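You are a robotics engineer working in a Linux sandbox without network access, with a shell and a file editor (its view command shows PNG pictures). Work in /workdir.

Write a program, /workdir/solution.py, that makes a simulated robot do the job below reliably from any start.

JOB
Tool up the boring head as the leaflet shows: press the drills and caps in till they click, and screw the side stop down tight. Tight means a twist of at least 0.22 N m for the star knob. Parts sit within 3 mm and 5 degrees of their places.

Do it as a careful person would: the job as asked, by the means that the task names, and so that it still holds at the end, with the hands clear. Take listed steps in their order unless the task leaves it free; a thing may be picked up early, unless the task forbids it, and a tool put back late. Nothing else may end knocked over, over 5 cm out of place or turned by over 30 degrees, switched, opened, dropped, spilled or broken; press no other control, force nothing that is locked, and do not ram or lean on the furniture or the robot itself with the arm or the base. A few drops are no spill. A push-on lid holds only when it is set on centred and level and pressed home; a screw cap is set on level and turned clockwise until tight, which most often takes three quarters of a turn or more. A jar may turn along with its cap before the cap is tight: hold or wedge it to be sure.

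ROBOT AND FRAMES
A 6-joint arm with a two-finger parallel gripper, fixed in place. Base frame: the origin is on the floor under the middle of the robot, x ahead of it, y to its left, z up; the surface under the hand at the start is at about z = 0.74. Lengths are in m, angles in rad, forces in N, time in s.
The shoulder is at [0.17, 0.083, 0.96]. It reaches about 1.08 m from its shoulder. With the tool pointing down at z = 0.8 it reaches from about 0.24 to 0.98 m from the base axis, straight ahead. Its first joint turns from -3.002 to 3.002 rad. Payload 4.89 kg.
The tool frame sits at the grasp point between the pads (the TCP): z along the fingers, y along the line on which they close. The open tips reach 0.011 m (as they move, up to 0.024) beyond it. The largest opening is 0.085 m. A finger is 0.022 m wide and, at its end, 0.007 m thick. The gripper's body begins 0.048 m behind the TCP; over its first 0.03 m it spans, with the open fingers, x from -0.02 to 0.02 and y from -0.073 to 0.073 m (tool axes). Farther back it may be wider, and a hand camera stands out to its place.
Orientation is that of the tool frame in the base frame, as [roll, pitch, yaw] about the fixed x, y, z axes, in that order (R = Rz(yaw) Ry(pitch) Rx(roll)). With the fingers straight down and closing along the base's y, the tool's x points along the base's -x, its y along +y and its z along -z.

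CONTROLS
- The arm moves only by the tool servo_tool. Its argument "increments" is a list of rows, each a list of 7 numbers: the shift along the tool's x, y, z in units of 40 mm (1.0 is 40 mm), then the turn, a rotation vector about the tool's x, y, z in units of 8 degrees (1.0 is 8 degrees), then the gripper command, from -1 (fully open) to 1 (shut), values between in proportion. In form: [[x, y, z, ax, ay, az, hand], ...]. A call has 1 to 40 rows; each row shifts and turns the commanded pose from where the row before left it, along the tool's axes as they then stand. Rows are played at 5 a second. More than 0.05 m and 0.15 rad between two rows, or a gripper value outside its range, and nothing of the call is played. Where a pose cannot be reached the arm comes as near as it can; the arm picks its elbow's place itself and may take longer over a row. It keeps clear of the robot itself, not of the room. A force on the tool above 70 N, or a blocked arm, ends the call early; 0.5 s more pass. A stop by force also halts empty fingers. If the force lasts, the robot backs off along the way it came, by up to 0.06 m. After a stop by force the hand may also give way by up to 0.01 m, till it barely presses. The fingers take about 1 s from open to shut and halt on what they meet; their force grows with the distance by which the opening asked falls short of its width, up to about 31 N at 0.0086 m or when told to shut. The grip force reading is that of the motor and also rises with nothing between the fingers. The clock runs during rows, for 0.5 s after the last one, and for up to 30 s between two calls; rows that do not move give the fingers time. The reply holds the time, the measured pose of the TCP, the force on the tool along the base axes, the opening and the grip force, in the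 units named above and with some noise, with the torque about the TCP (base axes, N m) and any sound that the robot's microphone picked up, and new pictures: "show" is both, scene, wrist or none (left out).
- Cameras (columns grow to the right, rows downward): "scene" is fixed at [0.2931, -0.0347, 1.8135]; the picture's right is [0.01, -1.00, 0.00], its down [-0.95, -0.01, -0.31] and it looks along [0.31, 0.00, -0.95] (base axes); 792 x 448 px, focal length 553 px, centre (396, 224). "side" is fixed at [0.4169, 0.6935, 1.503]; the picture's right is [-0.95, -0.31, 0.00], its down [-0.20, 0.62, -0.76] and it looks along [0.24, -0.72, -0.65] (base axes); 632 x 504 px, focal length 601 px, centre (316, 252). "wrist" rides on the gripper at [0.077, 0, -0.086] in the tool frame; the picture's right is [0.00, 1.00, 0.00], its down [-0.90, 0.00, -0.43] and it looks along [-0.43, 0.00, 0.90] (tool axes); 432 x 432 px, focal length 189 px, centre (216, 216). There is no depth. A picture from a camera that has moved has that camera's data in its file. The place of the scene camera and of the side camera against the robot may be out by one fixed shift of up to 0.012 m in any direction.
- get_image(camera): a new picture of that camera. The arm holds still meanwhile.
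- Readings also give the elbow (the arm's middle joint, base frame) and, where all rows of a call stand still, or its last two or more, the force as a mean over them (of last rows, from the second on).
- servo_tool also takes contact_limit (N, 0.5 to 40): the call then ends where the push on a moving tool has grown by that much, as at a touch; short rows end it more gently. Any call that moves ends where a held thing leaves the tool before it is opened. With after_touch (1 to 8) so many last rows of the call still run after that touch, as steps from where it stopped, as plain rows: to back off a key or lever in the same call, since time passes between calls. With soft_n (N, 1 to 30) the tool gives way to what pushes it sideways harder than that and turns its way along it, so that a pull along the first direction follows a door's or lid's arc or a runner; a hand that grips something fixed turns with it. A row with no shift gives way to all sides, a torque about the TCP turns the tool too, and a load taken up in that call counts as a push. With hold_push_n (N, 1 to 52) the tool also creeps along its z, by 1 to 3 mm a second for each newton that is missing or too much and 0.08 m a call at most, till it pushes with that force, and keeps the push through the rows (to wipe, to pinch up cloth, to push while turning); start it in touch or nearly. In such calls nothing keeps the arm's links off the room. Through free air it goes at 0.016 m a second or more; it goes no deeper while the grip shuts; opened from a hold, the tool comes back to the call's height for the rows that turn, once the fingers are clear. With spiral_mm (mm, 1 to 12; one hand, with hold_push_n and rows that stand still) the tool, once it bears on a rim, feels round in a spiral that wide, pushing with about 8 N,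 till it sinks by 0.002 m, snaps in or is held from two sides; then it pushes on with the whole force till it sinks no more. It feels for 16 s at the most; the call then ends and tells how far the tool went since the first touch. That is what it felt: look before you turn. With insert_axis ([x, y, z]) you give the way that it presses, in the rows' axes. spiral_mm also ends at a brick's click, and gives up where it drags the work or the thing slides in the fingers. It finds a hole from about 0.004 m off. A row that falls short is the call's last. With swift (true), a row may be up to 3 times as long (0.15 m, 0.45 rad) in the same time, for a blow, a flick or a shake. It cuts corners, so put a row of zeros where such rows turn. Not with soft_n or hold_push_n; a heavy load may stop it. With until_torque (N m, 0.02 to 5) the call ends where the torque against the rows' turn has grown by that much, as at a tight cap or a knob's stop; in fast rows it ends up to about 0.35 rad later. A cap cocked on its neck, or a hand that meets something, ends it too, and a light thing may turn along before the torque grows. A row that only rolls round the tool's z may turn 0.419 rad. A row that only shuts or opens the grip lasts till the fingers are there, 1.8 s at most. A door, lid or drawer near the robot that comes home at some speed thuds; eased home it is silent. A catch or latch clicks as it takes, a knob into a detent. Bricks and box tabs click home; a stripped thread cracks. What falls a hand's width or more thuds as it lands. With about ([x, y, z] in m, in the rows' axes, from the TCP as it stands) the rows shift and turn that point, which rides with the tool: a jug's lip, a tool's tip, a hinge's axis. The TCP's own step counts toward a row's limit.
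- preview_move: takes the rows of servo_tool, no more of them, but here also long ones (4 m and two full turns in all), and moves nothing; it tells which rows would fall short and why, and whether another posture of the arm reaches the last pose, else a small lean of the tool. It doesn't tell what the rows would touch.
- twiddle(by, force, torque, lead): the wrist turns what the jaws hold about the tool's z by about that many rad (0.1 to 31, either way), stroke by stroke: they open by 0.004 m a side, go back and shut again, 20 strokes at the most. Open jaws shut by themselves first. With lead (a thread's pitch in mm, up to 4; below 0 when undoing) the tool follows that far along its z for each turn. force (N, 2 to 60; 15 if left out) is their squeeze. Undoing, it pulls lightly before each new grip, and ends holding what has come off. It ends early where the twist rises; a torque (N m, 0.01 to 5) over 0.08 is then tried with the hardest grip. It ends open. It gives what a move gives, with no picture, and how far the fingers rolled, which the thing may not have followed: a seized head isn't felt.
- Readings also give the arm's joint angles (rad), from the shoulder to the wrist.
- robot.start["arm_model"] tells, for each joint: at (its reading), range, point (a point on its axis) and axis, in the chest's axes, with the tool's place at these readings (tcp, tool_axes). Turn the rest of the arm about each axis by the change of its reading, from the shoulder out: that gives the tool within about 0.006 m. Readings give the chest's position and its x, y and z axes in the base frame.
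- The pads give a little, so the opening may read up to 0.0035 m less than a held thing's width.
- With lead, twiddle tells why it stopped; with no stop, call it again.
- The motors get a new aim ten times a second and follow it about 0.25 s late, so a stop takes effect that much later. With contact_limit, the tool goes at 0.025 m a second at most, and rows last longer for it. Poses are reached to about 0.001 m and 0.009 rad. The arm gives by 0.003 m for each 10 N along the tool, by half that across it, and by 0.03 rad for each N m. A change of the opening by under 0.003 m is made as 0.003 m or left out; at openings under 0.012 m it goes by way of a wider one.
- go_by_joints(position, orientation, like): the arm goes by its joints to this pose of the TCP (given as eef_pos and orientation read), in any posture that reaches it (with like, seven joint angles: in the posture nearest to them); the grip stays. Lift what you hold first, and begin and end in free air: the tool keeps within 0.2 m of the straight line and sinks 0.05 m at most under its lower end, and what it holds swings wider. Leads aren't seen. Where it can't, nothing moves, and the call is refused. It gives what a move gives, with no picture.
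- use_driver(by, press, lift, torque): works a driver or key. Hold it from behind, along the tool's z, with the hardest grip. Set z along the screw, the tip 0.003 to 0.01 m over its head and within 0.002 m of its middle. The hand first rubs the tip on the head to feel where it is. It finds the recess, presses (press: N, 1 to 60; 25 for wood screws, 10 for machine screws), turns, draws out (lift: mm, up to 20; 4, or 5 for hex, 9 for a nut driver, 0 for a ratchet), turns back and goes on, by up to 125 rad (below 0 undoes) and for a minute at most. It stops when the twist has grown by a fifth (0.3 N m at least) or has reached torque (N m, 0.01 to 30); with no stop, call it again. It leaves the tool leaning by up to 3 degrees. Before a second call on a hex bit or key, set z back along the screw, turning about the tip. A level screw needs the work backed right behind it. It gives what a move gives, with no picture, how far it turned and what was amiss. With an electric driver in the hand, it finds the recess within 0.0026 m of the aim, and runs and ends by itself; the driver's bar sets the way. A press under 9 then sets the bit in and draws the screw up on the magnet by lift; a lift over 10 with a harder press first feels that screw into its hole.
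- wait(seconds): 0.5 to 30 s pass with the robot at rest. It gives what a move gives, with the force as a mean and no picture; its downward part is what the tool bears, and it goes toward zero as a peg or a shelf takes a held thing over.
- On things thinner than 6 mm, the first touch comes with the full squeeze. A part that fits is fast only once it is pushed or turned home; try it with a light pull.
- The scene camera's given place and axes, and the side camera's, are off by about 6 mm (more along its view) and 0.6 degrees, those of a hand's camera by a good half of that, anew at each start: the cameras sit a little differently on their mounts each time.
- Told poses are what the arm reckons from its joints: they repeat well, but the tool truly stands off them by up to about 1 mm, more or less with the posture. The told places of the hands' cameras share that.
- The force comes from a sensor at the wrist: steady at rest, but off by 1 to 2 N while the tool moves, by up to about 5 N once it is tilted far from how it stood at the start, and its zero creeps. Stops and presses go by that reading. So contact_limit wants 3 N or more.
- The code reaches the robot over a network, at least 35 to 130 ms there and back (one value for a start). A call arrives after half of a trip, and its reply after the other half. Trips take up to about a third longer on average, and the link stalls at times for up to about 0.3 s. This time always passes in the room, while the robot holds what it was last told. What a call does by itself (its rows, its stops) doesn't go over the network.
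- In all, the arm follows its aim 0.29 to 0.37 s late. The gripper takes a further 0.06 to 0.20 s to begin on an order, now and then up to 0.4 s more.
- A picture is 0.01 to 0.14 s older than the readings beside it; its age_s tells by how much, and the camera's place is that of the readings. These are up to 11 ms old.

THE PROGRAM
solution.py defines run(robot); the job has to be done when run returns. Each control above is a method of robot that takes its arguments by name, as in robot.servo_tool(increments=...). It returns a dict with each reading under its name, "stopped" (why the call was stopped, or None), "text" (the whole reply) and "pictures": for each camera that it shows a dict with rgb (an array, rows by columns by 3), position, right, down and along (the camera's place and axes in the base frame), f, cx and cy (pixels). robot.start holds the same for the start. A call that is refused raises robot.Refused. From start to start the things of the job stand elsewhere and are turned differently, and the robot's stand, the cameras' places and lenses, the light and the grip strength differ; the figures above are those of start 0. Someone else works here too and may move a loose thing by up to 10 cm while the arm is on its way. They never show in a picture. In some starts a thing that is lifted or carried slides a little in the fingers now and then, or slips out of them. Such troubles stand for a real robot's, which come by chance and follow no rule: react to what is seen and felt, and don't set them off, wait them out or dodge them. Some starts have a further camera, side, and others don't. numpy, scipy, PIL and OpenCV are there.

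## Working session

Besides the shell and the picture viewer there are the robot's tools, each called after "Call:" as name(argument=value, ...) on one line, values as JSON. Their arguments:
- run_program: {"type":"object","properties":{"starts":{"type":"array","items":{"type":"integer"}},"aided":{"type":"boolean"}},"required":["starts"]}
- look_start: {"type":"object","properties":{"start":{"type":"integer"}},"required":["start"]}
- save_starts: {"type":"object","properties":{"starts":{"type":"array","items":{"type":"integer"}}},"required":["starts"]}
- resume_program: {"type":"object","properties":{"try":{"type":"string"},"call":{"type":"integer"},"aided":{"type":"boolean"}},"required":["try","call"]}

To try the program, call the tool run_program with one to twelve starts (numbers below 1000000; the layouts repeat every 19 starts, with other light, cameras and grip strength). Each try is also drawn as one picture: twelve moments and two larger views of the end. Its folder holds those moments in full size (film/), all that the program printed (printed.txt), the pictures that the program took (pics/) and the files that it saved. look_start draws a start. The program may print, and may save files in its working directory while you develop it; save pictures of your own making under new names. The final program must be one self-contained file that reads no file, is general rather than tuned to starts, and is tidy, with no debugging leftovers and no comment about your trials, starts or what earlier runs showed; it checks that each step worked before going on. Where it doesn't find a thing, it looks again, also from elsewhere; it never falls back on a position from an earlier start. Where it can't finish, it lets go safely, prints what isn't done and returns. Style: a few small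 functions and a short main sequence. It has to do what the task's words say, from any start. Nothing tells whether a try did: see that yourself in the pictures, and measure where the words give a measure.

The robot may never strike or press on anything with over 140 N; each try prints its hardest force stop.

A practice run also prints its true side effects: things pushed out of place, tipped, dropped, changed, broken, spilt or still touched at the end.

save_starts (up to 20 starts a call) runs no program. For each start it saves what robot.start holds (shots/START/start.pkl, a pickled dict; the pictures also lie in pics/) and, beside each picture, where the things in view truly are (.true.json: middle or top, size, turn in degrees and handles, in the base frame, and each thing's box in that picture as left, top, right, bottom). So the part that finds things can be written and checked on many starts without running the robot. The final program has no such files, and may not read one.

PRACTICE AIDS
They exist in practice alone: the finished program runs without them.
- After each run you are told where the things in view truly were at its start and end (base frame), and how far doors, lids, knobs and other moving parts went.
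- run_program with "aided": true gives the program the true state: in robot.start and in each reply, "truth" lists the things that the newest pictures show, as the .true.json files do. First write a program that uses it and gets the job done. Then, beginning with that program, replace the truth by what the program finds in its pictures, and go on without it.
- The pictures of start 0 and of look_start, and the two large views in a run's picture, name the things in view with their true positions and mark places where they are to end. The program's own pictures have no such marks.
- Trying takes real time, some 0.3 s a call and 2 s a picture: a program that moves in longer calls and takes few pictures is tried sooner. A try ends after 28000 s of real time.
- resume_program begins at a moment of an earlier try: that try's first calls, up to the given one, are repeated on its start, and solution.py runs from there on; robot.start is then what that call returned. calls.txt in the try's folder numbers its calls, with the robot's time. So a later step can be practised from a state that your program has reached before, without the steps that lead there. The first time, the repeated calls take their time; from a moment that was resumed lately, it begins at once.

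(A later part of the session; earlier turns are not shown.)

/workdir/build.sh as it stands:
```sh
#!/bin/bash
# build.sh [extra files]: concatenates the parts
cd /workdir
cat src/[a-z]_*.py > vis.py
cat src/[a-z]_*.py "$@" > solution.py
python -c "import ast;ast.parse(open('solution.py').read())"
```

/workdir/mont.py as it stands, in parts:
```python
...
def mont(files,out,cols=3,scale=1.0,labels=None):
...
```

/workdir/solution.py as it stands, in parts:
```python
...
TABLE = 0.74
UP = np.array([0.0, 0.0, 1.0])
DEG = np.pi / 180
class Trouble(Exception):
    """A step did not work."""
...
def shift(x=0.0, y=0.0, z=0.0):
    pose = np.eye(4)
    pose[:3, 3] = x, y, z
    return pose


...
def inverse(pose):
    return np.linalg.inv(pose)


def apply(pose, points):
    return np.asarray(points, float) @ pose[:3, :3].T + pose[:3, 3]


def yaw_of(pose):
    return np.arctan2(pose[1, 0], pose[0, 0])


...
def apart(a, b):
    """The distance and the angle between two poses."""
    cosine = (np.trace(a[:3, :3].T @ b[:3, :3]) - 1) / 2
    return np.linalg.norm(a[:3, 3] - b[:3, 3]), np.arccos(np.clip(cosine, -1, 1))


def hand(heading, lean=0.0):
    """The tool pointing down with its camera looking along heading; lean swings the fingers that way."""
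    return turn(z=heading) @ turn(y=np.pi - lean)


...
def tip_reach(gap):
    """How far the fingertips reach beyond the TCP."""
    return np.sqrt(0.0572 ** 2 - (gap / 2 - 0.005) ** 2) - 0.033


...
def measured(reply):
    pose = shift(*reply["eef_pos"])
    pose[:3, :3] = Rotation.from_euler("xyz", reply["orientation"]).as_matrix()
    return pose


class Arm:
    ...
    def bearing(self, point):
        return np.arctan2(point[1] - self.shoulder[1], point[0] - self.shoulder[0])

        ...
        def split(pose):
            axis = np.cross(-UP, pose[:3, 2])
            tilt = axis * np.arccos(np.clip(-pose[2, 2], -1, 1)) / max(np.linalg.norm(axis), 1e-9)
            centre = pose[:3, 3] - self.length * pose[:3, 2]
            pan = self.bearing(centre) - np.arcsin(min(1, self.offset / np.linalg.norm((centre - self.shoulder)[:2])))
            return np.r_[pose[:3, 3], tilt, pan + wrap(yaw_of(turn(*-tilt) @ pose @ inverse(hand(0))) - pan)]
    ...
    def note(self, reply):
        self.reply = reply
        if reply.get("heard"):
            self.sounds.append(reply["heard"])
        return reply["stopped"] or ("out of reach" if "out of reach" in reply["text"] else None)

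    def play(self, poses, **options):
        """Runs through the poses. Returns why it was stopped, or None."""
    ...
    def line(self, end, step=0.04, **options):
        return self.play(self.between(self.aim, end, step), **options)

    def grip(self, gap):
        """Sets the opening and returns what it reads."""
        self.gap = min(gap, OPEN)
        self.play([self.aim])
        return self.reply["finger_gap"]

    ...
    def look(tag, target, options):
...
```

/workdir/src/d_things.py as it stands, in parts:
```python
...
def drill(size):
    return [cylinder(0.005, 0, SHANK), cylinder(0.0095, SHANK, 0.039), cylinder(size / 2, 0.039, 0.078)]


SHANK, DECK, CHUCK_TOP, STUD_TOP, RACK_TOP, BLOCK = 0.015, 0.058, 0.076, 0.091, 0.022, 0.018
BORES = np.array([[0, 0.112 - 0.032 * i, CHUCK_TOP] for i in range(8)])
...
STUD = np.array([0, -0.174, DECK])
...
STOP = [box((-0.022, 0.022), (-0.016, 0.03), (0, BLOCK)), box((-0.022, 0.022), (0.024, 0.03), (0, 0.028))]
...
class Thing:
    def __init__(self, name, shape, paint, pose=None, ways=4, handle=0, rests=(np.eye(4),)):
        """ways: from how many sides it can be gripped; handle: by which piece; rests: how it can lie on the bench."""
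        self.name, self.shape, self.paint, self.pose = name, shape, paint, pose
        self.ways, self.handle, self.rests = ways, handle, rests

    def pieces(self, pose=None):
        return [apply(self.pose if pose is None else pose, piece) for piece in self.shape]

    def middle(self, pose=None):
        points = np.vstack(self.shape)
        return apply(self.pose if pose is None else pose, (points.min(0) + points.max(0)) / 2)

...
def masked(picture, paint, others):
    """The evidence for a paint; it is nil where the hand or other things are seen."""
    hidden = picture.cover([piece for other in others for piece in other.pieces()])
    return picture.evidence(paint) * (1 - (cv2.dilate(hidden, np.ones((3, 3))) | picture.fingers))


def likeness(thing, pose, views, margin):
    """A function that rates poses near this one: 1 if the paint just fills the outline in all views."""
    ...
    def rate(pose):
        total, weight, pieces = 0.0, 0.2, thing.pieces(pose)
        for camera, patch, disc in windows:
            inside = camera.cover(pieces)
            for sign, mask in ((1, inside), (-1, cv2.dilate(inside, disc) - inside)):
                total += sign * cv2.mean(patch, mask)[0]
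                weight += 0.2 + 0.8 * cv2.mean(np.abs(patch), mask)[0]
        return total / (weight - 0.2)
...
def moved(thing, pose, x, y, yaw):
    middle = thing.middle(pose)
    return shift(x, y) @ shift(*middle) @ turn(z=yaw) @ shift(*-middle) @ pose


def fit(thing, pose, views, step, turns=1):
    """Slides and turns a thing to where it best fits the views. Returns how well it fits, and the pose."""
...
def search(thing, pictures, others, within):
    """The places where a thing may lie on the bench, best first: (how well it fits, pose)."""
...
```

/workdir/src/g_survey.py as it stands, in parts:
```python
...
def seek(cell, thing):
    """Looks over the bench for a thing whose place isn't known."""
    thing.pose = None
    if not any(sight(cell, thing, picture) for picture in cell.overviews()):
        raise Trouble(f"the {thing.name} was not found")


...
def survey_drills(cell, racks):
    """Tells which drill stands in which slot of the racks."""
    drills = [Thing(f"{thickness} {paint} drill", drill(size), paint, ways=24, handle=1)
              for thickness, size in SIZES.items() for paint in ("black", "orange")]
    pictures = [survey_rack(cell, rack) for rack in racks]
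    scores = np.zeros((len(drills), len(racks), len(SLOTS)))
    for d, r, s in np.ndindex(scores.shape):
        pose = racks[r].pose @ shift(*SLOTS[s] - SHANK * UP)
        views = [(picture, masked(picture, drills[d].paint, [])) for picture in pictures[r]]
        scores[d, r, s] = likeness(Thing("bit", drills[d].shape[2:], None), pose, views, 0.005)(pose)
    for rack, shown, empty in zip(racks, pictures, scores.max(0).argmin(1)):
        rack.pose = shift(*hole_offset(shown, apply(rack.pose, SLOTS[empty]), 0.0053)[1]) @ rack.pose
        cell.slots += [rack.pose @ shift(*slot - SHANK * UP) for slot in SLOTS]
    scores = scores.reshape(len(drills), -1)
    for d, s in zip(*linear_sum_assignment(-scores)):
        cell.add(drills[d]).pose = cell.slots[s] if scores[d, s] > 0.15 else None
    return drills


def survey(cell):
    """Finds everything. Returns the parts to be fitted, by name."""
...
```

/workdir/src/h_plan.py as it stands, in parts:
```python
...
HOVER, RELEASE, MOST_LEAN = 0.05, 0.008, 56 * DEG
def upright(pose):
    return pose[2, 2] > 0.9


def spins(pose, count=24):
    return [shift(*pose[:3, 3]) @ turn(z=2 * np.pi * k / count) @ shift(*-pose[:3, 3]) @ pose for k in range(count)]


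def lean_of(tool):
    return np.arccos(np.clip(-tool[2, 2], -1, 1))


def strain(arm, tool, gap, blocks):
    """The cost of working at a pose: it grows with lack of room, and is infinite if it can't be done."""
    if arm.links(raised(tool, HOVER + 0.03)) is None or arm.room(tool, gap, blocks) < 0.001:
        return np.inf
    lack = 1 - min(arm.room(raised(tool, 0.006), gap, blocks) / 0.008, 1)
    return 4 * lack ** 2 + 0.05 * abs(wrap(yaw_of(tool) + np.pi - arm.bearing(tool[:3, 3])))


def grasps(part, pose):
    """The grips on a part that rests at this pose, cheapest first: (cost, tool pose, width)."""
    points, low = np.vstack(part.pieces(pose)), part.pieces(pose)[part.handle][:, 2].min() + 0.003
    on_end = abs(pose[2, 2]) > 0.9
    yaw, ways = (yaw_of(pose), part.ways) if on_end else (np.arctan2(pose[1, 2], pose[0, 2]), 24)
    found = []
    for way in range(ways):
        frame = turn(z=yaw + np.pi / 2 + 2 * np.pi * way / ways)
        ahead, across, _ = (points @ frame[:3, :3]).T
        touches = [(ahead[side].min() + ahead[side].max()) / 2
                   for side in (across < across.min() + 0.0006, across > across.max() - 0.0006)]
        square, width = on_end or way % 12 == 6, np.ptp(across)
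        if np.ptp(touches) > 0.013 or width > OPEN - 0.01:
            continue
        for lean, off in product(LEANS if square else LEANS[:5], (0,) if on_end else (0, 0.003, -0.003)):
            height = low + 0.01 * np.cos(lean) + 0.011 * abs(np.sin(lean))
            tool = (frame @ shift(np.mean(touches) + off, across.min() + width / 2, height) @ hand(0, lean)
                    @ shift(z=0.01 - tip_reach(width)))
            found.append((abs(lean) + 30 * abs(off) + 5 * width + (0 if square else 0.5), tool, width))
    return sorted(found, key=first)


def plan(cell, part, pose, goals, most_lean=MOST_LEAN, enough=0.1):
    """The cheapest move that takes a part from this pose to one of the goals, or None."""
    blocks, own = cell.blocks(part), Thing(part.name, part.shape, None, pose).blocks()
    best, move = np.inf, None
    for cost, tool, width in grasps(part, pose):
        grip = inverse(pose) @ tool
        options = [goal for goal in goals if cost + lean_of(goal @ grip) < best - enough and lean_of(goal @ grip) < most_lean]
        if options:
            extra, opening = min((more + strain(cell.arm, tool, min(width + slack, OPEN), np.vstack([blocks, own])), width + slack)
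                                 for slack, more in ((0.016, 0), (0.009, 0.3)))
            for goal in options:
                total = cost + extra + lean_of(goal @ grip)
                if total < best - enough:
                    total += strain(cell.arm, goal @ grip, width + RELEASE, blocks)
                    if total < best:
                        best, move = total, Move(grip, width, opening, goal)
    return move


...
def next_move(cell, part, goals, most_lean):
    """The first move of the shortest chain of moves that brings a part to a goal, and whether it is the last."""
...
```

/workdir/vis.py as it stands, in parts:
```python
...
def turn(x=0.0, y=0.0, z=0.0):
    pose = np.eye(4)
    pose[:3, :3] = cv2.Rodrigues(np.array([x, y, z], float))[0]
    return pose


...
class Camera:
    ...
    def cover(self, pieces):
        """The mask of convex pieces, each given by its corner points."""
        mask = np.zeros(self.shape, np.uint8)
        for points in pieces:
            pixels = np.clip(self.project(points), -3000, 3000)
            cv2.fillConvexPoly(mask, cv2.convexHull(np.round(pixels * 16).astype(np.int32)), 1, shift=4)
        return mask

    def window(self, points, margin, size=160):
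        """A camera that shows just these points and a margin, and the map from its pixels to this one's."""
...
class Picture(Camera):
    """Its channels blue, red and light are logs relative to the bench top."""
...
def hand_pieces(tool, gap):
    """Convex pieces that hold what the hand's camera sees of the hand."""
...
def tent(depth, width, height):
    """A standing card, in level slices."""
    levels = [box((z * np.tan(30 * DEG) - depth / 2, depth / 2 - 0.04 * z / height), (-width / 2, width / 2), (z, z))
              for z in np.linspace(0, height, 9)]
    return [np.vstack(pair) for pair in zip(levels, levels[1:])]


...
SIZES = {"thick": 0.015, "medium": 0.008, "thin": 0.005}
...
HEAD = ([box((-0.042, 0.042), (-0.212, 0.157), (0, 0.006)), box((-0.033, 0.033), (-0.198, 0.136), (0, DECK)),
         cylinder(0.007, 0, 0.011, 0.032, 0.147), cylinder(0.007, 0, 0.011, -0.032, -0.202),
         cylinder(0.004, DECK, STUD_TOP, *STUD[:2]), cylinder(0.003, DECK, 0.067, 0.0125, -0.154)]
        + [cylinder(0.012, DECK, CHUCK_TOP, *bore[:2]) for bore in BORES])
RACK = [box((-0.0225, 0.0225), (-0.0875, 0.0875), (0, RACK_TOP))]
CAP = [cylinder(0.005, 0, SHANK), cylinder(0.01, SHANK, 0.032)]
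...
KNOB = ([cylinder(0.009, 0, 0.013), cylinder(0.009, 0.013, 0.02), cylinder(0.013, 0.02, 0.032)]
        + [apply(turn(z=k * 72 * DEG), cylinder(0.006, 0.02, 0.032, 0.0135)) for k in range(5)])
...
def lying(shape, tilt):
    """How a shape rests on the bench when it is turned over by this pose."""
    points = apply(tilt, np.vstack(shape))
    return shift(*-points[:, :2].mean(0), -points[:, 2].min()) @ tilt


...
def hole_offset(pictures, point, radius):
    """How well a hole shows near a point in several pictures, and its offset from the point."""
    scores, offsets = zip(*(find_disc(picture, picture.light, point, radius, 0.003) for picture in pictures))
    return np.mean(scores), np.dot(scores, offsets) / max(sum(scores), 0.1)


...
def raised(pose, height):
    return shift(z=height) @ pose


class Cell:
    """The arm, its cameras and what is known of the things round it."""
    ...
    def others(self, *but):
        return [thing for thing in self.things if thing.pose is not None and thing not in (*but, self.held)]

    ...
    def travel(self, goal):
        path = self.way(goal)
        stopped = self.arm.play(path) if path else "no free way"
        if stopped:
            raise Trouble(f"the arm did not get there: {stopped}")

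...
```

```bash
cd /workdir && python - <<'EOF'
s=open('/workdir/src/h_plan.py').read()
s=s.replace("found.append((abs(lean) + 30","found.append((abs(lean) + lean ** 2 + 30")
s=s.replace("""        options = [goal for goal in goals if cost + lean_of(goal @ grip) < best - enough and lean_of(goal @ grip) < most_lean]
""","""        leans = [lean_of(goal @ grip) for goal in goals]
        options = [(lean + lean ** 2, goal) for lean, goal in zip(leans, goals) if lean < most_lean and cost + lean < best]
""").replace("""            for goal in options:
                total = cost + extra + lean_of(goal @ grip)
""","""            for more, goal in options:
                total = cost + extra + more
""")
open('/workdir/src/h_plan.py','w').write(s)
s=open('/workdir/src/d_things.py').read()
s=s.replace("total, weight, pieces = 0.0, 0.2, thing.pieces(pose)","total, weight, pieces = 0.0, 0.2, thing.pieces(pose)[thing.bare:]")
s=s.replace("handle=0, rests=","handle=0, bare=0, rests=").replace("self.ways, self.handle, self.rests = ways, handle, rests","self.ways, self.handle, self.bare, self.rests = ways, handle, bare, rests")
s=s.replace('''"""ways: from how many sides it can be gripped; handle: by which piece; rests: how it can lie on the bench."""''','''"""ways: from how many sides it can be gripped; handle: by which piece; bare: how many of its first pieces
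        are not painted; rests: how it can lie on the bench."""''')
open('/workdir/src/d_things.py','w').write(s)
s=open('/workdir/src/g_survey.py').read()
s=s.replace("drill(size), paint, ways=24, handle=1)","drill(size), paint, ways=24, handle=1, bare=2)")
s=s.replace('likeness(Thing("bit", drills[d].shape[2:], None), pose, views, 0.005)','likeness(drills[d], pose, views, 0.005)')
open('/workdir/src/g_survey.py','w').write(s)
EOF
cat > src/i_do.py <<'EOF'


# ---------------------------------------------------------------- taking parts and setting them down

STIFFNESS = 2500


def on_bench(part):
    return part.pose is not None and np.vstack(part.pieces())[:, 2].min() < TABLE + 0.004


def distance(a, b):
    return np.linalg.norm((a - b)[:2])


def by_hole(stop, pictures, views):
    """The stop's outline is nearly square: its hole tells which way it faces, and exactly where it is."""
    options = []
    for k in range(4):
        pose = fit(stop, moved(stop, stop.pose, 0, 0, k * np.pi / 2), views, 0.002)[1]
        score, offset = hole_offset(pictures, apply(pose, BLOCK * UP), 0.0043)
        options.append((score, shift(*offset / 2) @ pose))
    return max(options, key=first)[1]


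def refit(cell, part, pictures):
    """Fits a part anew to pictures that show it. Returns how well it fits."""
    views = [(picture, masked(picture, part.paint, cell.others(part))) for picture in pictures]
    score, part.pose = fit(part, part.pose, views, 0.002)
    if part.shape is STOP and upright(part.pose):
        part.pose = by_hole(part, pictures, views)
    return score


def locate(cell, part):
    """Looks closely at a loose part, wherever it has got to. Returns the picture."""
    for attempt in range(5):
        if part.pose is None:
            seek(cell, part)
        if not on_bench(part):
            return None
        expected = part.middle()
        picture = cell.look(expected, cell.arm.bearing(expected) + 0.8 * attempt, 0, 0.17)
        found = search(part, [picture], cell.others(part), lambda place: distance(place, expected) < 0.15)
        part.pose = max(((score - 2 * distance(part.middle(pose), expected), pose) for score, pose in found if score > 0.6),
                        key=first, default=(0, None))[1]
        if part.pose is not None and distance(part.middle(), expected) < 0.025:
            refit(cell, part, [picture])
            return picture
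    raise Trouble(f"the {part.name} could not be made out")


def still_there(cell, part, earlier):
    """A last look before the fingers go down."""
    picture, before = cell.picture(), part.pose
    views = [(picture, masked(picture, part.paint, cell.others(part) if earlier else []))]
    score, pose = fit(part, before, views, 0.002)
    if score < (0.45 if earlier else 0.2) or distance(part.middle(pose), part.middle()) > 0.006:
        return False
    if earlier:
        refit(cell, part, [earlier, picture])
    return True


def descend(arm, tool, force=8):
    """Goes straight down to a pose, or till it touches. Returns by how much it fell short."""
    arm.aim = arm.pose
    arm.line(tool, contact_limit=force)
    return arm.pose[2, 3] - tool[2, 3]


def rise(arm, height):
    arm.line(raised(arm.aim, height))
    arm.aim = arm.pose


def take(cell, part, move, earlier):
    arm, tool = cell.arm, part.pose @ move.grip
    arm.gap = move.opening
    cell.travel(raised(tool, np.clip(np.vstack(part.pieces())[:, 2].max() + 0.035 - tool[2, 3], 0.04, HOVER + 0.03)))
    if not still_there(cell, part, earlier):
        if not earlier:
            part.pose = None
        raise Trouble(f"the {part.name} is not where it was")
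    if descend(arm, part.pose @ move.grip) > 0.002:
        raise Trouble(f"the fingers met something beside the {part.name}")
    gap = arm.grip(0)
    if gap < 0.006:
        raise Trouble(f"the fingers missed the {part.name}")
    cell.held, cell.in_hand = part, inverse(arm.pose) @ part.pose
    rise(arm, 0.035)


def feel_in(arm):
    """Feels round for the hole and pushes the part into it."""
    arm.play([arm.aim] * 3, hold_push_n=12, spiral_mm=4, insert_axis=(-arm.aim[2, :3]).tolist())
    push = max(arm.reply["wrist_force"][2], 0) / STIFFNESS
    arm.aim = raised(arm.pose, -push)
    arm.line(raised(arm.aim, push))


def let_go(cell):
    arm = cell.arm
    arm.grip(arm.reply["finger_gap"] + RELEASE)
    cell.held = None
    rise(arm, HOVER)


def bring(cell, part, goals, most_lean=MOST_LEAN):
    """Takes a part to one of the goals, regripping it on the way if need be. It is still held at the end."""
    arm = cell.arm
    for _ in range(6):
        earlier = locate(cell, part)
        move, last = next_move(cell, part, goals, most_lean)
        take(cell, part, move, earlier)
        tool = move.goal @ move.grip
        cell.travel(raised(tool, HOVER))
        cell.picture()
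        if arm.reply["finger_gap"] < 0.004:
            raise Trouble(f"the {part.name} slipped out")
        slot = next((slot for slot in cell.slots if apart(slot, move.goal)[0] < 0.008), None)
        if descend(arm, raised(tool, -0.002 if last else 0)) > 0.006 and (last or slot is not None):
            feel_in(arm)
            if arm.pose[2, 3] - tool[2, 3] > 0.005:
                raise Trouble(f"the {part.name} did not go in")
        part.pose = move.goal if slot is None else slot
        if last:
            return
        let_go(cell)
    raise Trouble(f"the {part.name} could not be got hold of")


def press(cell, part):
    """Presses on a part's top with the shut fingers till it clicks."""
    arm, blocks = cell.arm, cell.blocks(part)
    top = apply(part.pose, np.vstack(part.shape)[:, 2].max() * UP)
    tool = min(spins(shift(*top + tip_reach(0) * UP) @ hand(0)), key=lambda pose: strain(arm, pose, 0, blocks))
    arm.grip(0)
    cell.travel(raised(tool, 0.015))
    for force in (20, 40):
        descend(arm, raised(tool, -0.025), force)
        arm.line(raised(tool, 0.015))
        if "snap" in str(arm.sounds):
            return
    raise Trouble(f"the {part.name} did not click")


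def fit_pin(cell, part, chuck):
    cell.arm.sounds.clear()
    bring(cell, part, spins(cell.head.pose @ shift(*BORES[chuck - 1] - SHANK * UP)))
    let_go(cell)
    if "snap" not in str(cell.arm.sounds):
        press(cell, part)


def fit_stop(cell, part):
    bring(cell, part, [cell.head.pose @ shift(*STUD)])
    let_go(cell)


def fit_knob(cell, part):
    arm = cell.arm
    bring(cell, part, spins(cell.head.pose @ shift(*STUD[:2], STUD_TOP - 0.003)), most_lean=DEG)
    for _ in range(5):
        arm.note(cell.robot.twiddle(by=31, force=15, torque=0.3, lead=1.25))
        if "twist" in arm.reply["text"]:
            break
    arm.aim, arm.gap, cell.held = arm.pose, arm.reply["finger_gap"], None
    rise(arm, HOVER)


LEAFLET = [("thick black drill", fit_pin, 1), ("thick orange drill", fit_pin, 8),
           ("medium orange drill", fit_pin, 2), ("medium black drill", fit_pin, 7),
           ("thin orange drill", fit_pin, 4), ("thin black drill", fit_pin, 5),
           ("first cap", fit_pin, 3), ("second cap", fit_pin, 6), ("side stop", fit_stop), ("star knob", fit_knob)]


def run(robot):
    cell = Cell(robot)
    parts = survey(cell)
    for name, step, *where in LEAFLET:
        step(cell, parts[name], *where)
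EOF
cat > dev.py <<'EOF'


# ================= dev logging =================
import time as _time, pickle as _pickle, traceback as _tb
np.set_printoptions(precision=4, suppress=True, linewidth=200)
_S = {"cell": None, "log": []}
def _mm(v): return np.round(np.asarray(v) * 1e3, 1).tolist()
def _truth(reply, cell):
    if not cell or not cell.held or "truth" not in reply: return ""
    part = cell.held; tool = measured(reply) if "eef_pos" in reply else cell.arm.pose
    want = part.middle(tool @ cell.in_hand)
    T = [t for t in reply["truth"] if t["name"].split()[-2:] == part.name.split()[-2:] and t["name"][:5] == part.name[:5] or (part.name[-3:] == "cap" == t["name"][-3:])]
    if not T: return " T:none"
    t = min(T, key=lambda t: np.linalg.norm(t["centre"] - want))
    return f" T:inhand err tool{_mm((t['centre'] - want) @ tool[:3, :3])} tilt {t['tilt']} yaw {t['yaw']}"
class _Spy:
    def __init__(self, robot): self._r = robot; self.start = robot.start; self.Refused = robot.Refused; self.n = 0
    def __getattr__(self, name):
        f = getattr(self._r, name)
        def call(**k):
            self.n += 1; cell = _S["cell"]
            r = f(**k); o = {a: b for a, b in k.items() if a not in ("increments", "insert_axis")}
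            if name == "get_image":
                _S["log"].append((self.n, k["camera"], r["pictures"][k["camera"]], cell.arm.pose, cell.arm.reply["finger_gap"], cell.hand_fix, cell.scene_fix, cell.held and (cell.held.name, cell.in_hand), [(t.name, t.pose) for t in cell.things], r.get("truth")))
                print(f"  {self.n} pic {k['camera']}{_truth(r, cell)}")
            else:
                e = inverse(cell.arm.aim) @ measured(r)
                print(f"  {self.n} {name[:5]} n={len(k.get('increments', []))} {o or ''} t={r['time']:.0f} p={np.round(r['eef_pos'], 4).tolist()} err={_mm(np.array(r['eef_pos']) - cell.arm.aim[:3, 3])} a={apart(e, np.eye(4))[1]:.3f} gap={r['finger_gap']*1e3:.1f} F={np.round(r['wrist_force']).astype(int).tolist()} {r['stopped'] or ''} {r.get('heard') or ''}{_truth(r, cell)}")
                if name != "servo_tool" or "spiral_mm" in k or "out of reach" in r["text"]: print("      TEXT", r["text"][:900].replace("\n", " | "))
            return r
        return call
def _wrap(name):
    f = globals()[name]
    def g(*a, **k):
        t0 = _time.process_time(); nm = next((x.name for x in a if isinstance(x, Thing)), "")
        print(f"> {name} {nm}")
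        try: out = f(*a, **k)
        except Trouble as e: print(f"< {name} TROUBLE {e}"); raise
        part = next((x for x in a if isinstance(x, Thing)), None)
        if name == "next_move": print(f"< last={out[1]} leans {lean_of(part.pose @ out[0].grip) / DEG:.0f} {lean_of(out[0].goal @ out[0].grip) / DEG:.0f} width {out[0].width*1e3:.1f} open {out[0].opening*1e3:.1f} goal {out[0].goal[:3, 3]} cpu {_time.process_time() - t0:.1f}")
        elif name in ("locate", "refit", "still_there", "seek", "sight"): print(f"< {name} {out if isinstance(out, (bool, float, np.bool_)) else ''} {None if part.pose is None else part.middle()}")
        elif name == "survey": print("< survey", a[0].head.pose[:3, 3], yaw_of(a[0].head.pose) / DEG, [(t.name, None if t.pose is None else _mm(apply(inverse(a[0].head.pose), t.middle())[:2])) for t in a[0].things])
        return out
    globals()[name] = g
for _n in [n for n in ("survey", "locate", "next_move", "still_there", "refit", "take", "feel_in", "let_go", "press", "seek", "bring", "recover", "check_hand", "tighten", "inspect") if n in globals()]: _wrap(_n)
_init = Cell.__init__
def _init2(self, robot): _init(self, robot); _S["cell"] = self
Cell.__init__ = _init2
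_run = run
def run(robot):
    try: _run(_Spy(robot))
    except Exception: print("EXC", _tb.format_exc())
    _pickle.dump(_S["log"], open("log.pkl", "wb"))
EOF
./build.sh dev.py && wc -l solution.py
```

```text
1068 solution.py
```

Call:
run_program(starts=[5], aided=true)

```text
start 5: the program ran to its end; ended at 102 s after 50 calls; force stops 0; side effects: none; picture: runs/010_start5/film.png
truly, at the start (base frame, m): side stop middle [0.676, -0.017, 0.754], turned -79.0 degrees; thick black drill middle [0.8, 0.294, 0.786], turned -90.0 degrees; medium orange drill middle [0.8, -0.252, 0.786], turned -90.0 degrees; blanking cap middle [0.694, 0.277, 0.75], turned 128.0 degrees; thin orange drill middle [0.8, 0.252, 0.786], turned -90.0 degrees; thin black drill middle [0.8, -0.336, 0.786], turned -90.0 degrees; blanking cap middle [0.67, -0.339, 0.75], turned -178.0 degrees; medium black drill middle [0.8, 0.378, 0.786], turned -90.0 degrees; thick orange drill middle [0.8, -0.294, 0.786], turned -90.0 degrees; star knob middle [0.627, -0.253, 0.756], turned -158.0 degrees
truly, at the end (base frame, m): side stop middle [0.676, -0.017, 0.754], turned -79.0 degrees; thick black drill middle [0.775, 0.14, 0.841], turned -133.0 degrees; medium orange drill middle [0.8, -0.252, 0.786], turned -90.0 degrees; blanking cap middle [0.694, 0.277, 0.75], turned 128.0 degrees; thin orange drill middle [0.8, 0.252, 0.786], turned -90.0 degrees; thin black drill middle [0.8, -0.336, 0.786], turned -90.0 degrees; blanking cap middle [0.67, -0.339, 0.75], turned -178.0 degrees; medium black drill middle [0.8, 0.378, 0.786], turned -90.0 degrees; thick orange drill middle [0.887, -0.134, 0.749], turned 81.0 degrees; star knob middle [0.627, -0.253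, 0.756], turned -158.0 degrees; leaflet middle [1.038, -0.229, 0.873], turned -88.0 degrees
 changed by as much as was asked; the commanded pose now lies on the row's line, as far along as the tool got  T:inhand err tool[0.0, -0.3, 0.1] tilt 0 yaw -89.0
> let_go 
  43 servo n=1  t=89 p=[0.7752, -0.0839, 0.8446] err=[0.1, 0.1, 0.0] a=0.010 gap=26.6 F=[0, 0, 0]   T:inhand err tool[-0.0, -0.4, 0.1] tilt 0 yaw -89.0
  44 servo n=2  t=90 p=[0.7754, -0.084, 0.8945] err=[0.3, 0.0, -0.1] a=0.008 gap=26.6 F=[0, 0, -1]  
> press thick orange drill
  45 servo n=1  t=91 p=[0.7755, -0.084, 0.8946] err=[0.1, 0.0, 0.1] a=0.000 gap=14.4 F=[0, 0, 0]  
  46 servo n=17  t=96 p=[0.7754, -0.0837, 0.9183] err=[0.4, 0.1, -0.1] a=0.005 gap=14.4 F=[0, 0, -1]  
  47 servo n=1 {'contact_limit': 20} t=98 p=[0.7751, -0.0841, 0.8928] err=[0.1, -0.3, 14.4] a=0.007 gap=14.4 F=[-3, 0, -2] stopped in row 1: the force on the tool changed by as much as was asked; the commanded pose now lies on the row's line, as far along as the tool got snap
  48 servo n=1  t=99 p=[0.7746, -0.0839, 0.9194] err=[-0.4, -0.1, 1.0] a=0.008 gap=14.4 F=[0, 0, -1]  pop
> bring medium orange drill
> locate medium orange drill
< locate  [ 0.8008 -0.2517  0.786 ]
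> next_move medium orange drill
< last=True leans 0 0 width 18.8 open 34.8 goal [0.7753 0.1082 0.8015] cpu 0.1
> take medium orange drill
  49 servo n=12  t=102 p=[0.8003, -0.2511, 0.8595] err=[-0.5, 0.6, -0.5] a=0.004 gap=34.9 F=[0, 0, 0]  
> still_there medium orange drill
  50 pic wrist
< still_there False [ 0.8008 -0.2517  0.786 ]
< take TROUBLE the medium orange drill is not where it was
< bring TROUBLE the medium orange drill is not where it was
EXC Traceback (most recent call last):
  File "solution.py", line 1066, in run
    try: _run(_Spy(robot))
         ~~~~^^^^^^^^^^^^^
  File "solution.py", line 1015, in run
    step(cell, parts[name], *where)
    ~~~~^^^^^^^^^^^^^^^^^^^^^^^^^^^
  File "solution.py", line 983, in fit_pin
    bring(cell, part, spins(cell.head.pose @ shift(*BORES[chuck - 1] - SHANK * UP)))
    ~~~~~^^^^^^^^^^^^^^^^^^^^^^^^^^^^^^^^^^^^^^^^^^^^^^^^^^^^^^^^^^^^^^^^^^^^^^^^^^^
  File "solution.py", line 1052, in g
    try: out = f(*a, **k)
               ~^^^^^^^^^
  File "solution.py", line 948, in bring
    take(cell, part, move, earlier)
    ~~~~^^^^^^^^^^^^^^^^^^^^^^^^^^^
  File "solution.py", line 1052, in g
    try: out = f(*a, **k)
               ~^^^^^^^^^
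  File "solution.py", line 917, in take
    raise Trouble(f"the {part.name} is not where it was")
<run_path>.Trouble: the medium orange drill is not where it was
```

```bash
cd /workdir && cut -c1-260 runs/010_start5/printed.txt | head -80
```

```text
> survey 
  1 servo n=10  t=3 p=[0.4323, 0.4048, 1.0796] err=[-0.3, 0.3, -0.4] a=0.004 gap=85.3 F=[0, 0, 0]  
  2 pic scene
  3 servo n=16  t=9 p=[0.7994, 0.0185, 0.8684] err=[-0.3, -0.3, -0.1] a=0.002 gap=85.3 F=[0, 0, 0]  
  4 pic wrist
  5 servo n=13  t=12 p=[0.7775, 0.088, 0.8682] err=[0.3, -0.1, -0.3] a=0.005 gap=85.3 F=[0, 0, 0]  
  6 pic wrist
  7 servo n=14  t=16 p=[0.7596, 0.0183, 0.8594] err=[-0.3, -0.5, 0.5] a=0.006 gap=85.3 F=[0, 1, -1]  
  8 pic wrist
  9 servo n=14  t=20 p=[0.7772, -0.0713, 0.8688] err=[0.0, -0.7, 0.3] a=0.003 gap=85.3 F=[0, 1, 0]  
  10 pic wrist
  11 servo n=13  t=23 p=[0.775, -0.0615, 0.8594] err=[-0.1, -0.3, -0.2] a=0.002 gap=85.3 F=[0, 0, 0]  
  12 pic wrist
  13 servo n=11  t=30 p=[0.7796, 0.3067, 0.8469] err=[0.7, -0.1, -0.8] a=0.004 gap=85.3 F=[0, 0, -1]  
  14 pic wrist
  15 servo n=10  t=33 p=[0.7793, 0.3281, 0.8468] err=[0.4, -0.3, -0.9] a=0.009 gap=85.3 F=[0, 0, 0]  
  16 pic wrist
  17 servo n=22  t=39 p=[0.7767, -0.3314, 0.8472] err=[-1.7, -0.4, -0.5] a=0.001 gap=85.3 F=[0, 0, 0]  
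  18 pic wrist
  19 servo n=10  t=42 p=[0.7766, -0.31, 0.8474] err=[-1.8, -0.5, -0.3] a=0.004 gap=85.3 F=[0, 0, 0]  
  20 pic wrist
< survey [0.7752 0.0282 0.7405] -0.08118671196927552 [('head', [0.0, -27.5]), ('leaflet', [248.5, -255.0]), ('set-up card', [216.5, 246.4]), ('rack', [24.9, 287.2]), ('rack', [25.7, -342.8]), ('side stop', [-101.0, -45.8]), ('star knob', [-149.3, -283.5]), ('f
> bring thick black drill
> locate thick black drill
< locate  [0.8005 0.2944 0.786 ]
> next_move thick black drill
< last=True leans 0 0 width 18.8 open 34.8 goal [0.7753 0.1402 0.8015] cpu 0.1
> take thick black drill
  21 servo n=21  t=47 p=[0.8022, 0.294, 0.8591] err=[1.7, -0.4, -0.9] a=0.006 gap=34.9 F=[0, 1, 0]  
> still_there thick black drill
  22 pic wrist
< still_there True [0.8005 0.2944 0.786 ]
  23 servo n=2 {'contact_limit': 8} t=51 p=[0.8006, 0.2941, 0.7894] err=[0.1, -0.3, 0.4] a=0.008 gap=34.9 F=[0, 0, 0]  
  24 servo n=1  t=52 p=[0.7998, 0.2938, 0.7894] err=[-0.7, -0.6, 0.4] a=0.008 gap=18.7 F=[0, 1, 1]  
  25 servo n=1  t=53 p=[0.8, 0.2937, 0.8246] err=[-0.5, -0.7, 0.6] a=0.008 gap=18.7 F=[0, 0, -2]   T:inhand err tool[0.6, 0.5, 0.2] tilt 0 yaw -90.0
  26 servo n=11  t=56 p=[0.7747, 0.1404, 0.8923] err=[-0.6, 0.2, -1.2] a=0.004 gap=18.7 F=[0, 0, -1]   T:inhand err tool[0.8, 1.3, -0.1] tilt 1 yaw -90.0
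  27 pic wrist T:inhand err tool[0.8, 1.3, -0.1] tilt 1 yaw -90.0
  28 servo n=2 {'contact_limit': 8} t=59 p=[0.7749, 0.1398, 0.8445] err=[-0.4, -0.4, 3.0] a=0.004 gap=18.7 F=[0, 0, 0] stopped in row 2: the force on the tool changed by as much as was asked; the commanded pose now lies on the row's line, as far along as the t
> let_go 
  29 servo n=1  t=61 p=[0.775, 0.1399, 0.8445] err=[0.1, 0.1, 0.0] a=0.000 gap=26.6 F=[-1, 0, 0]   T:inhand err tool[0.8, 0.4, 0.1] tilt 0 yaw -90.0
  30 servo n=2  t=62 p=[0.7754, 0.1401, 0.8936] err=[0.5, 0.3, -0.9] a=0.000 gap=26.6 F=[0, 0, -1]  
> press thick black drill
  31 servo n=1  t=63 p=[0.7755, 0.14, 0.8937] err=[0.1, -0.1, 0.1] a=0.000 gap=14.8 F=[0, 0, -1]  
  32 servo n=13  t=67 p=[0.7755, 0.1402, 0.9186] err=[0.2, -0.0, 0.2] a=0.004 gap=14.8 F=[0, 0, -1]  
  33 servo n=2 {'contact_limit': 20} t=69 p=[0.7758, 0.1402, 0.8926] err=[0.5, -0.0, 14.2] a=0.006 gap=14.8 F=[0, 0, 1] stopped in row 2: the force on the tool changed by as much as was asked; the commanded pose now lies on the row's line, as far along as the 
  34 servo n=1  t=70 p=[0.7752, 0.1405, 0.919] err=[-0.1, 0.3, 0.6] a=0.011 gap=14.8 F=[0, 0, -1]  pop
> bring thick orange drill
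> locate thick orange drill
< locate  [ 0.8005 -0.2937  0.786 ]
> next_move thick orange drill
< last=True leans 0 0 width 18.8 open 34.8 goal [ 0.775  -0.0838  0.8015] cpu 0.1
> take thick orange drill
  35 servo n=21  t=75 p=[0.798, -0.293, 0.8579] err=[-2.5, 0.7, -2.1] a=0.008 gap=34.9 F=[0, 0, 0]  
> still_there thick orange drill
  36 pic wrist
< still_there True [ 0.8005 -0.2937  0.786 ]
  37 servo n=2 {'contact_limit': 8} t=79 p=[0.8004, -0.2937, 0.7895] err=[-0.1, -0.0, 0.5] a=0.003 gap=34.9 F=[0, 1, 0]  
  38 servo n=1  t=80 p=[0.8003, -0.2937, 0.7895] err=[-0.2, -0.0, 0.5] a=0.003 gap=18.7 F=[0, 0, 0]  
  39 servo n=1  t=81 p=[0.8001, -0.2939, 0.8238] err=[-0.4, -0.2, -0.2] a=0.005 gap=18.7 F=[0, 0, -2]   T:inhand err tool[-0.1, -0.3, -0.7] tilt 0 yaw -89.0
  40 servo n=13  t=84 p=[0.7746, -0.0837, 0.894] err=[-0.4, 0.1, 0.5] a=0.004 gap=18.7 F=[0, 0, -1]   T:inhand err tool[-0.4, 0.1, -0.5] tilt 0 yaw -89.0
  41 pic wrist T:inhand err tool[-0.4, 0.1, -0.5] tilt 0 yaw -89.0
  42 servo n=2 {'contact_limit': 8} t=88 p=[0.7751, -0.084, 0.8446] err=[0.1, -0.2, 3.1] a=0.004 gap=18.7 F=[0, 0, 0] stopped in row 2: the force on the tool changed by as much as was asked; the commanded pose now lies on the row's line, as far along as the to
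> let_go 
  43 servo n=1  t=89 p=[0.7752, -0.0839, 0.8446] err=[0.1, 0.1, 0.0] a=0.010 gap=26.6 F=[0, 0, 0]   T:inhand err tool[-0.0, -0.4, 0.1] tilt 0 yaw -89.0
  44 servo n=2  t=90 p=[0.7754, -0.084, 0.8945] err=[0.3, 0.0, -0.1] a=0.008 gap=26.6 F=[0, 0, -1]  
> press thick orange drill
  45 servo n=1  t=91 p=[0.7755, -0.084, 0.8946] err=[0.1, 0.0, 0.1] a=0.000 gap=14.4 F=[0, 0, 0]  
  46 servo n=17  t=96 p=[0.7754, -0.0837, 0.9183] err=[0.4, 0.1, -0.1] a=0.005 gap=14.4 F=[0, 0, -1]  
  47 servo n=1 {'contact_limit': 20} t=98 p=[0.7751, -0.0841, 0.8928] err=[0.1, -0.3, 14.4] a=0.007 gap=14.4 F=[-3, 0, -2] stopped in row 1: the force on the tool changed by as much as was asked; the commanded pose now lies on the row's line, as far along as t
  48 servo n=1  t=99 p=[0.7746, -0.0839, 0.9194] err=[-0.4, -0.1, 1.0] a=0.008 gap=14.4 F=[0, 0, -1]  pop
> bring medium orange drill
> locate medium orange drill
< locate  [ 0.8008 -0.2517  0.786 ]
> next_move medium orange drill
< last=True leans 0 0 width 18.8 open 34.8 goal [0.7753 0.1082 0.8015] cpu 0.1
> take medium orange drill
  49 servo n=12  t=102 p=[0.8003, -0.2511, 0.8595] err=[-0.5, 0.6, -0.5] a=0.004 gap=34.9 F=[0, 0, 0]  
> still_there medium orange drill
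  50 pic wrist
< still_there False [ 0.8008 -0.2517  0.786 ]
```

```bash
cd /workdir && cat > dbg.py <<'EOF'
from vis import *
import pickle, mont, sys
np.set_printoptions(precision=4, suppress=True, linewidth=200)
def load(run):
    return {l[0]:l for l in pickle.load(open(f'runs/{run}/log.pkl','rb'))}
def pic(l):
    n,cam,shot,tool,gap,hf,sf,held,things,truth=l
    return Picture(shot,hf,hand_pieces(tool,gap)) if cam=='wrist' else Picture(shot,sf)
def mk(name,pose=None):
    if 'drill' in name: return Thing(name,drill(SIZES[name.split()[0]]),name.split()[1],pose,24,1,2)
    if 'cap' in name: return Thing(name,CAP,'white',pose,24,1,rests=[lying(CAP,turn(y=np.pi/2))])
    return {'head':Thing(name,HEAD,'paper',pose),'leaflet':Thing(name,tent(.193,.42,.265),'paper',pose),'set-up card':Thing(name,tent(.143,.36,.179),'paper',pose),'rack':Thing(name,RACK,'brown',pose),'side stop':Thing(name,STOP,'red',pose),'star knob':Thing(name,KNOB,'black',pose,10,1)}[name]
def things(l):
    out=[mk(n,p) for n,p in l[8] if p is not None]
    if l[7]:
        for t in out:
            if t.name==l[7][0]: t.pose=l[3]@l[7][1]
    return out
def panel(l,name,half=0.05,size=300,pose=None):
    p=pic(l); th=next(t for t in things(l) if t.name==name) if pose is None else mk(name,pose)
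    cam,aff=p.window(np.array([th.middle()]),half,size)
    w=lambda a,f=cv2.INTER_CUBIC: cv2.warpAffine(a,aff,(size,size),flags=f|cv2.WARP_INVERSE_MAP)
    im=cv2.convertScaleAbs(w(l[2]['rgb'][:,:,::-1].copy()),alpha=1.3)
    ev=cv2.cvtColor(((w(masked(p,th.paint,[]),cv2.INTER_LINEAR)+1)*127).astype(np.uint8),cv2.COLOR_GRAY2BGR)
    for pc in th.pieces():
        c,_=cv2.findContours(cam.cover([pc]),cv2.RETR_LIST,cv2.CHAIN_APPROX_NONE); cv2.drawContours(ev,c,-1,(0,0,255),1)
    return [im,ev]
if __name__=='__main__':
    L=load(sys.argv[1]); ims=[];lab=[]
    for a in sys.argv[2:]:
        n,name=a.split(':'); ims+=panel(L[int(n)],name); lab+=[n,name]
    mont.mont(ims,'v/a.png',6,1.0,lab)
EOF
python dbg.py 010_start5 "22:thick black drill" "27:thick black drill" "36:thick orange drill" "41:thick orange drill" "50:medium orange drill"
```

```text
(no output)
```

View /workdir/v/a.png

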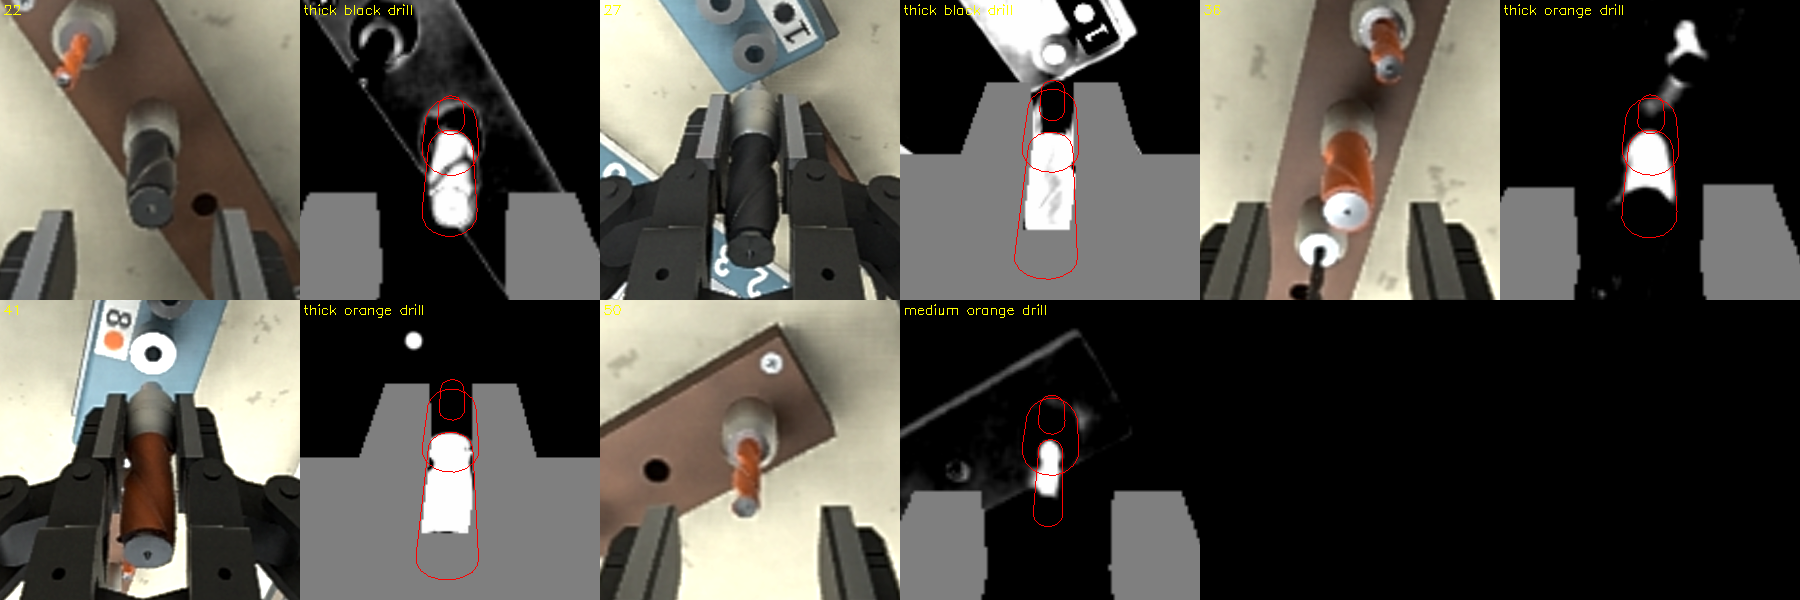

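```bash
cd /workdir && python - <<'EOF'
s=open('/workdir/src/i_do.py').read()
a=s.index('def still_there'); b=s.index('def descend')
s=s[:a]+'''def still_there(cell, part, earlier):
    """A last look before the fingers go down."""
    picture = cell.picture()
    if not earlier:
        return likeness(part, part.pose, [(picture, masked(picture, part.paint, []))], 0.005)(part.pose) > 0.2
    score, pose = fit(part, part.pose, [(picture, masked(picture, part.paint, cell.others(part)))], 0.002)
    if score < 0.45 or distance(part.middle(pose), part.middle()) > 0.006:
        return False
    refit(cell, part, [earlier, picture])
    return True


def headroom(part, tool):
    """How far the hand has to rise for its fingertips to be above a part."""
    return np.clip(np.vstack(part.pieces())[:, 2].max() + 0.036 - tool[2, 3], 0.04, HOVER + 0.03)


'''+s[b:]
s=s.replace("cell.travel(raised(tool, np.clip(np.vstack(part.pieces())[:, 2].max() + 0.035 - tool[2, 3], 0.04, HOVER + 0.03)))","cell.travel(raised(tool, headroom(part, tool)))")
s=s.replace("""    cell.held = None
    rise(arm, HOVER)
""","""    part, cell.held = cell.held, None
    rise(arm, headroom(part, arm.pose))
""")
s=s.replace("""    tool = min(spins(shift(*top + tip_reach(0) * UP) @ hand(0)), key=lambda pose: strain(arm, pose, 0, blocks))
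""","""    tool = min(spins(shift(*top + tip_reach(0) * UP) @ hand(0)),
               key=lambda pose: strain(arm, pose, 0, blocks) + 0.1 * apart(pose, arm.aim)[1])
""")
open('/workdir/src/i_do.py','w').write(s)
s=open('/workdir/dev.py').read()
s=s.replace("{r['stopped'] or ''}","{(r['stopped'] or '').replace('stopped in ','').replace('the force on the tool changed by as much as was asked; the commanded pose now lies on the row','TOUCH').replace(chr(39)+'s line, as far along as the tool got','')}")
s=s.replace('''    try: _run(_Spy(robot))
    except Exception: print("EXC", _tb.format_exc())
    _pickle.dump(_S["log"], open("log.pkl", "wb"))''','''    import io, contextlib, sys
    buf = io.StringIO()
    with contextlib.redirect_stdout(buf):
        try: _run(_Spy(robot))
        except Exception: print("EXC", _tb.format_exc()[-1500:])
    open("dev.txt", "w").write(buf.getvalue())
    print("\\n".join(l[:200] for l in buf.getvalue().split("\\n") if l and l[0] not in " ><" or "TROUBLE" in l and l[:7] != "< bring")[-900:])
    _pickle.dump(_S["log"], open("log.pkl", "wb"))''')
open('/workdir/dev.py','w').write(s)
EOF
./build.sh dev.py
```

```text
(no output)
```

Call:
run_program(starts=[5], aided=true)

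```text
start 5: the program ran to its end; ended at 515 s after 182 calls; force stops 0; side effects: none; picture: runs/011_start5/film.png
truly, at the start (base frame, m): side stop middle [0.676, -0.017, 0.754], turned -79.0 degrees; thick black drill middle [0.8, 0.294, 0.786], turned -90.0 degrees; medium orange drill middle [0.8, -0.252, 0.786], turned -90.0 degrees; blanking cap middle [0.694, 0.277, 0.75], turned 128.0 degrees; thin orange drill middle [0.8, 0.252, 0.786], turned -90.0 degrees; thin black drill middle [0.8, -0.336, 0.786], turned -90.0 degrees; blanking cap middle [0.67, -0.339, 0.75], turned -178.0 degrees; medium black drill middle [0.8, 0.378, 0.786], turned -90.0 degrees; thick orange drill middle [0.8, -0.294, 0.786], turned -90.0 degrees; star knob middle [0.627, -0.253, 0.756], turned -158.0 degrees
truly, at the end (base frame, m): side stop middle [0.775, -0.139, 0.812], turned -91.0 degrees; thick black drill middle [0.775, 0.14, 0.84], turned -89.0 degrees; medium orange drill middle [0.775, 0.108, 0.84], turned 179.0 degrees; blanking cap middle [0.775, -0.02, 0.817], turned -111.0 degrees; thin orange drill middle [0.775, 0.044, 0.84], turned -91.0 degrees; thin black drill middle [0.775, 0.012, 0.84], turned 180.0 degrees; blanking cap middle [0.775, 0.076, 0.817], turned -149.0 degrees; medium black drill middle [0.775, -0.052, 0.84], turned -45.0 degrees; thick orange drill middle [0.775, -0.084, 0.84], turned -165.0 degrees; star knob middle [0.776, -0.147, 0.832], turned 39.0 degrees; leaflet middle [1.028, -0.226, 0.873], turned -86.0 degrees
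```

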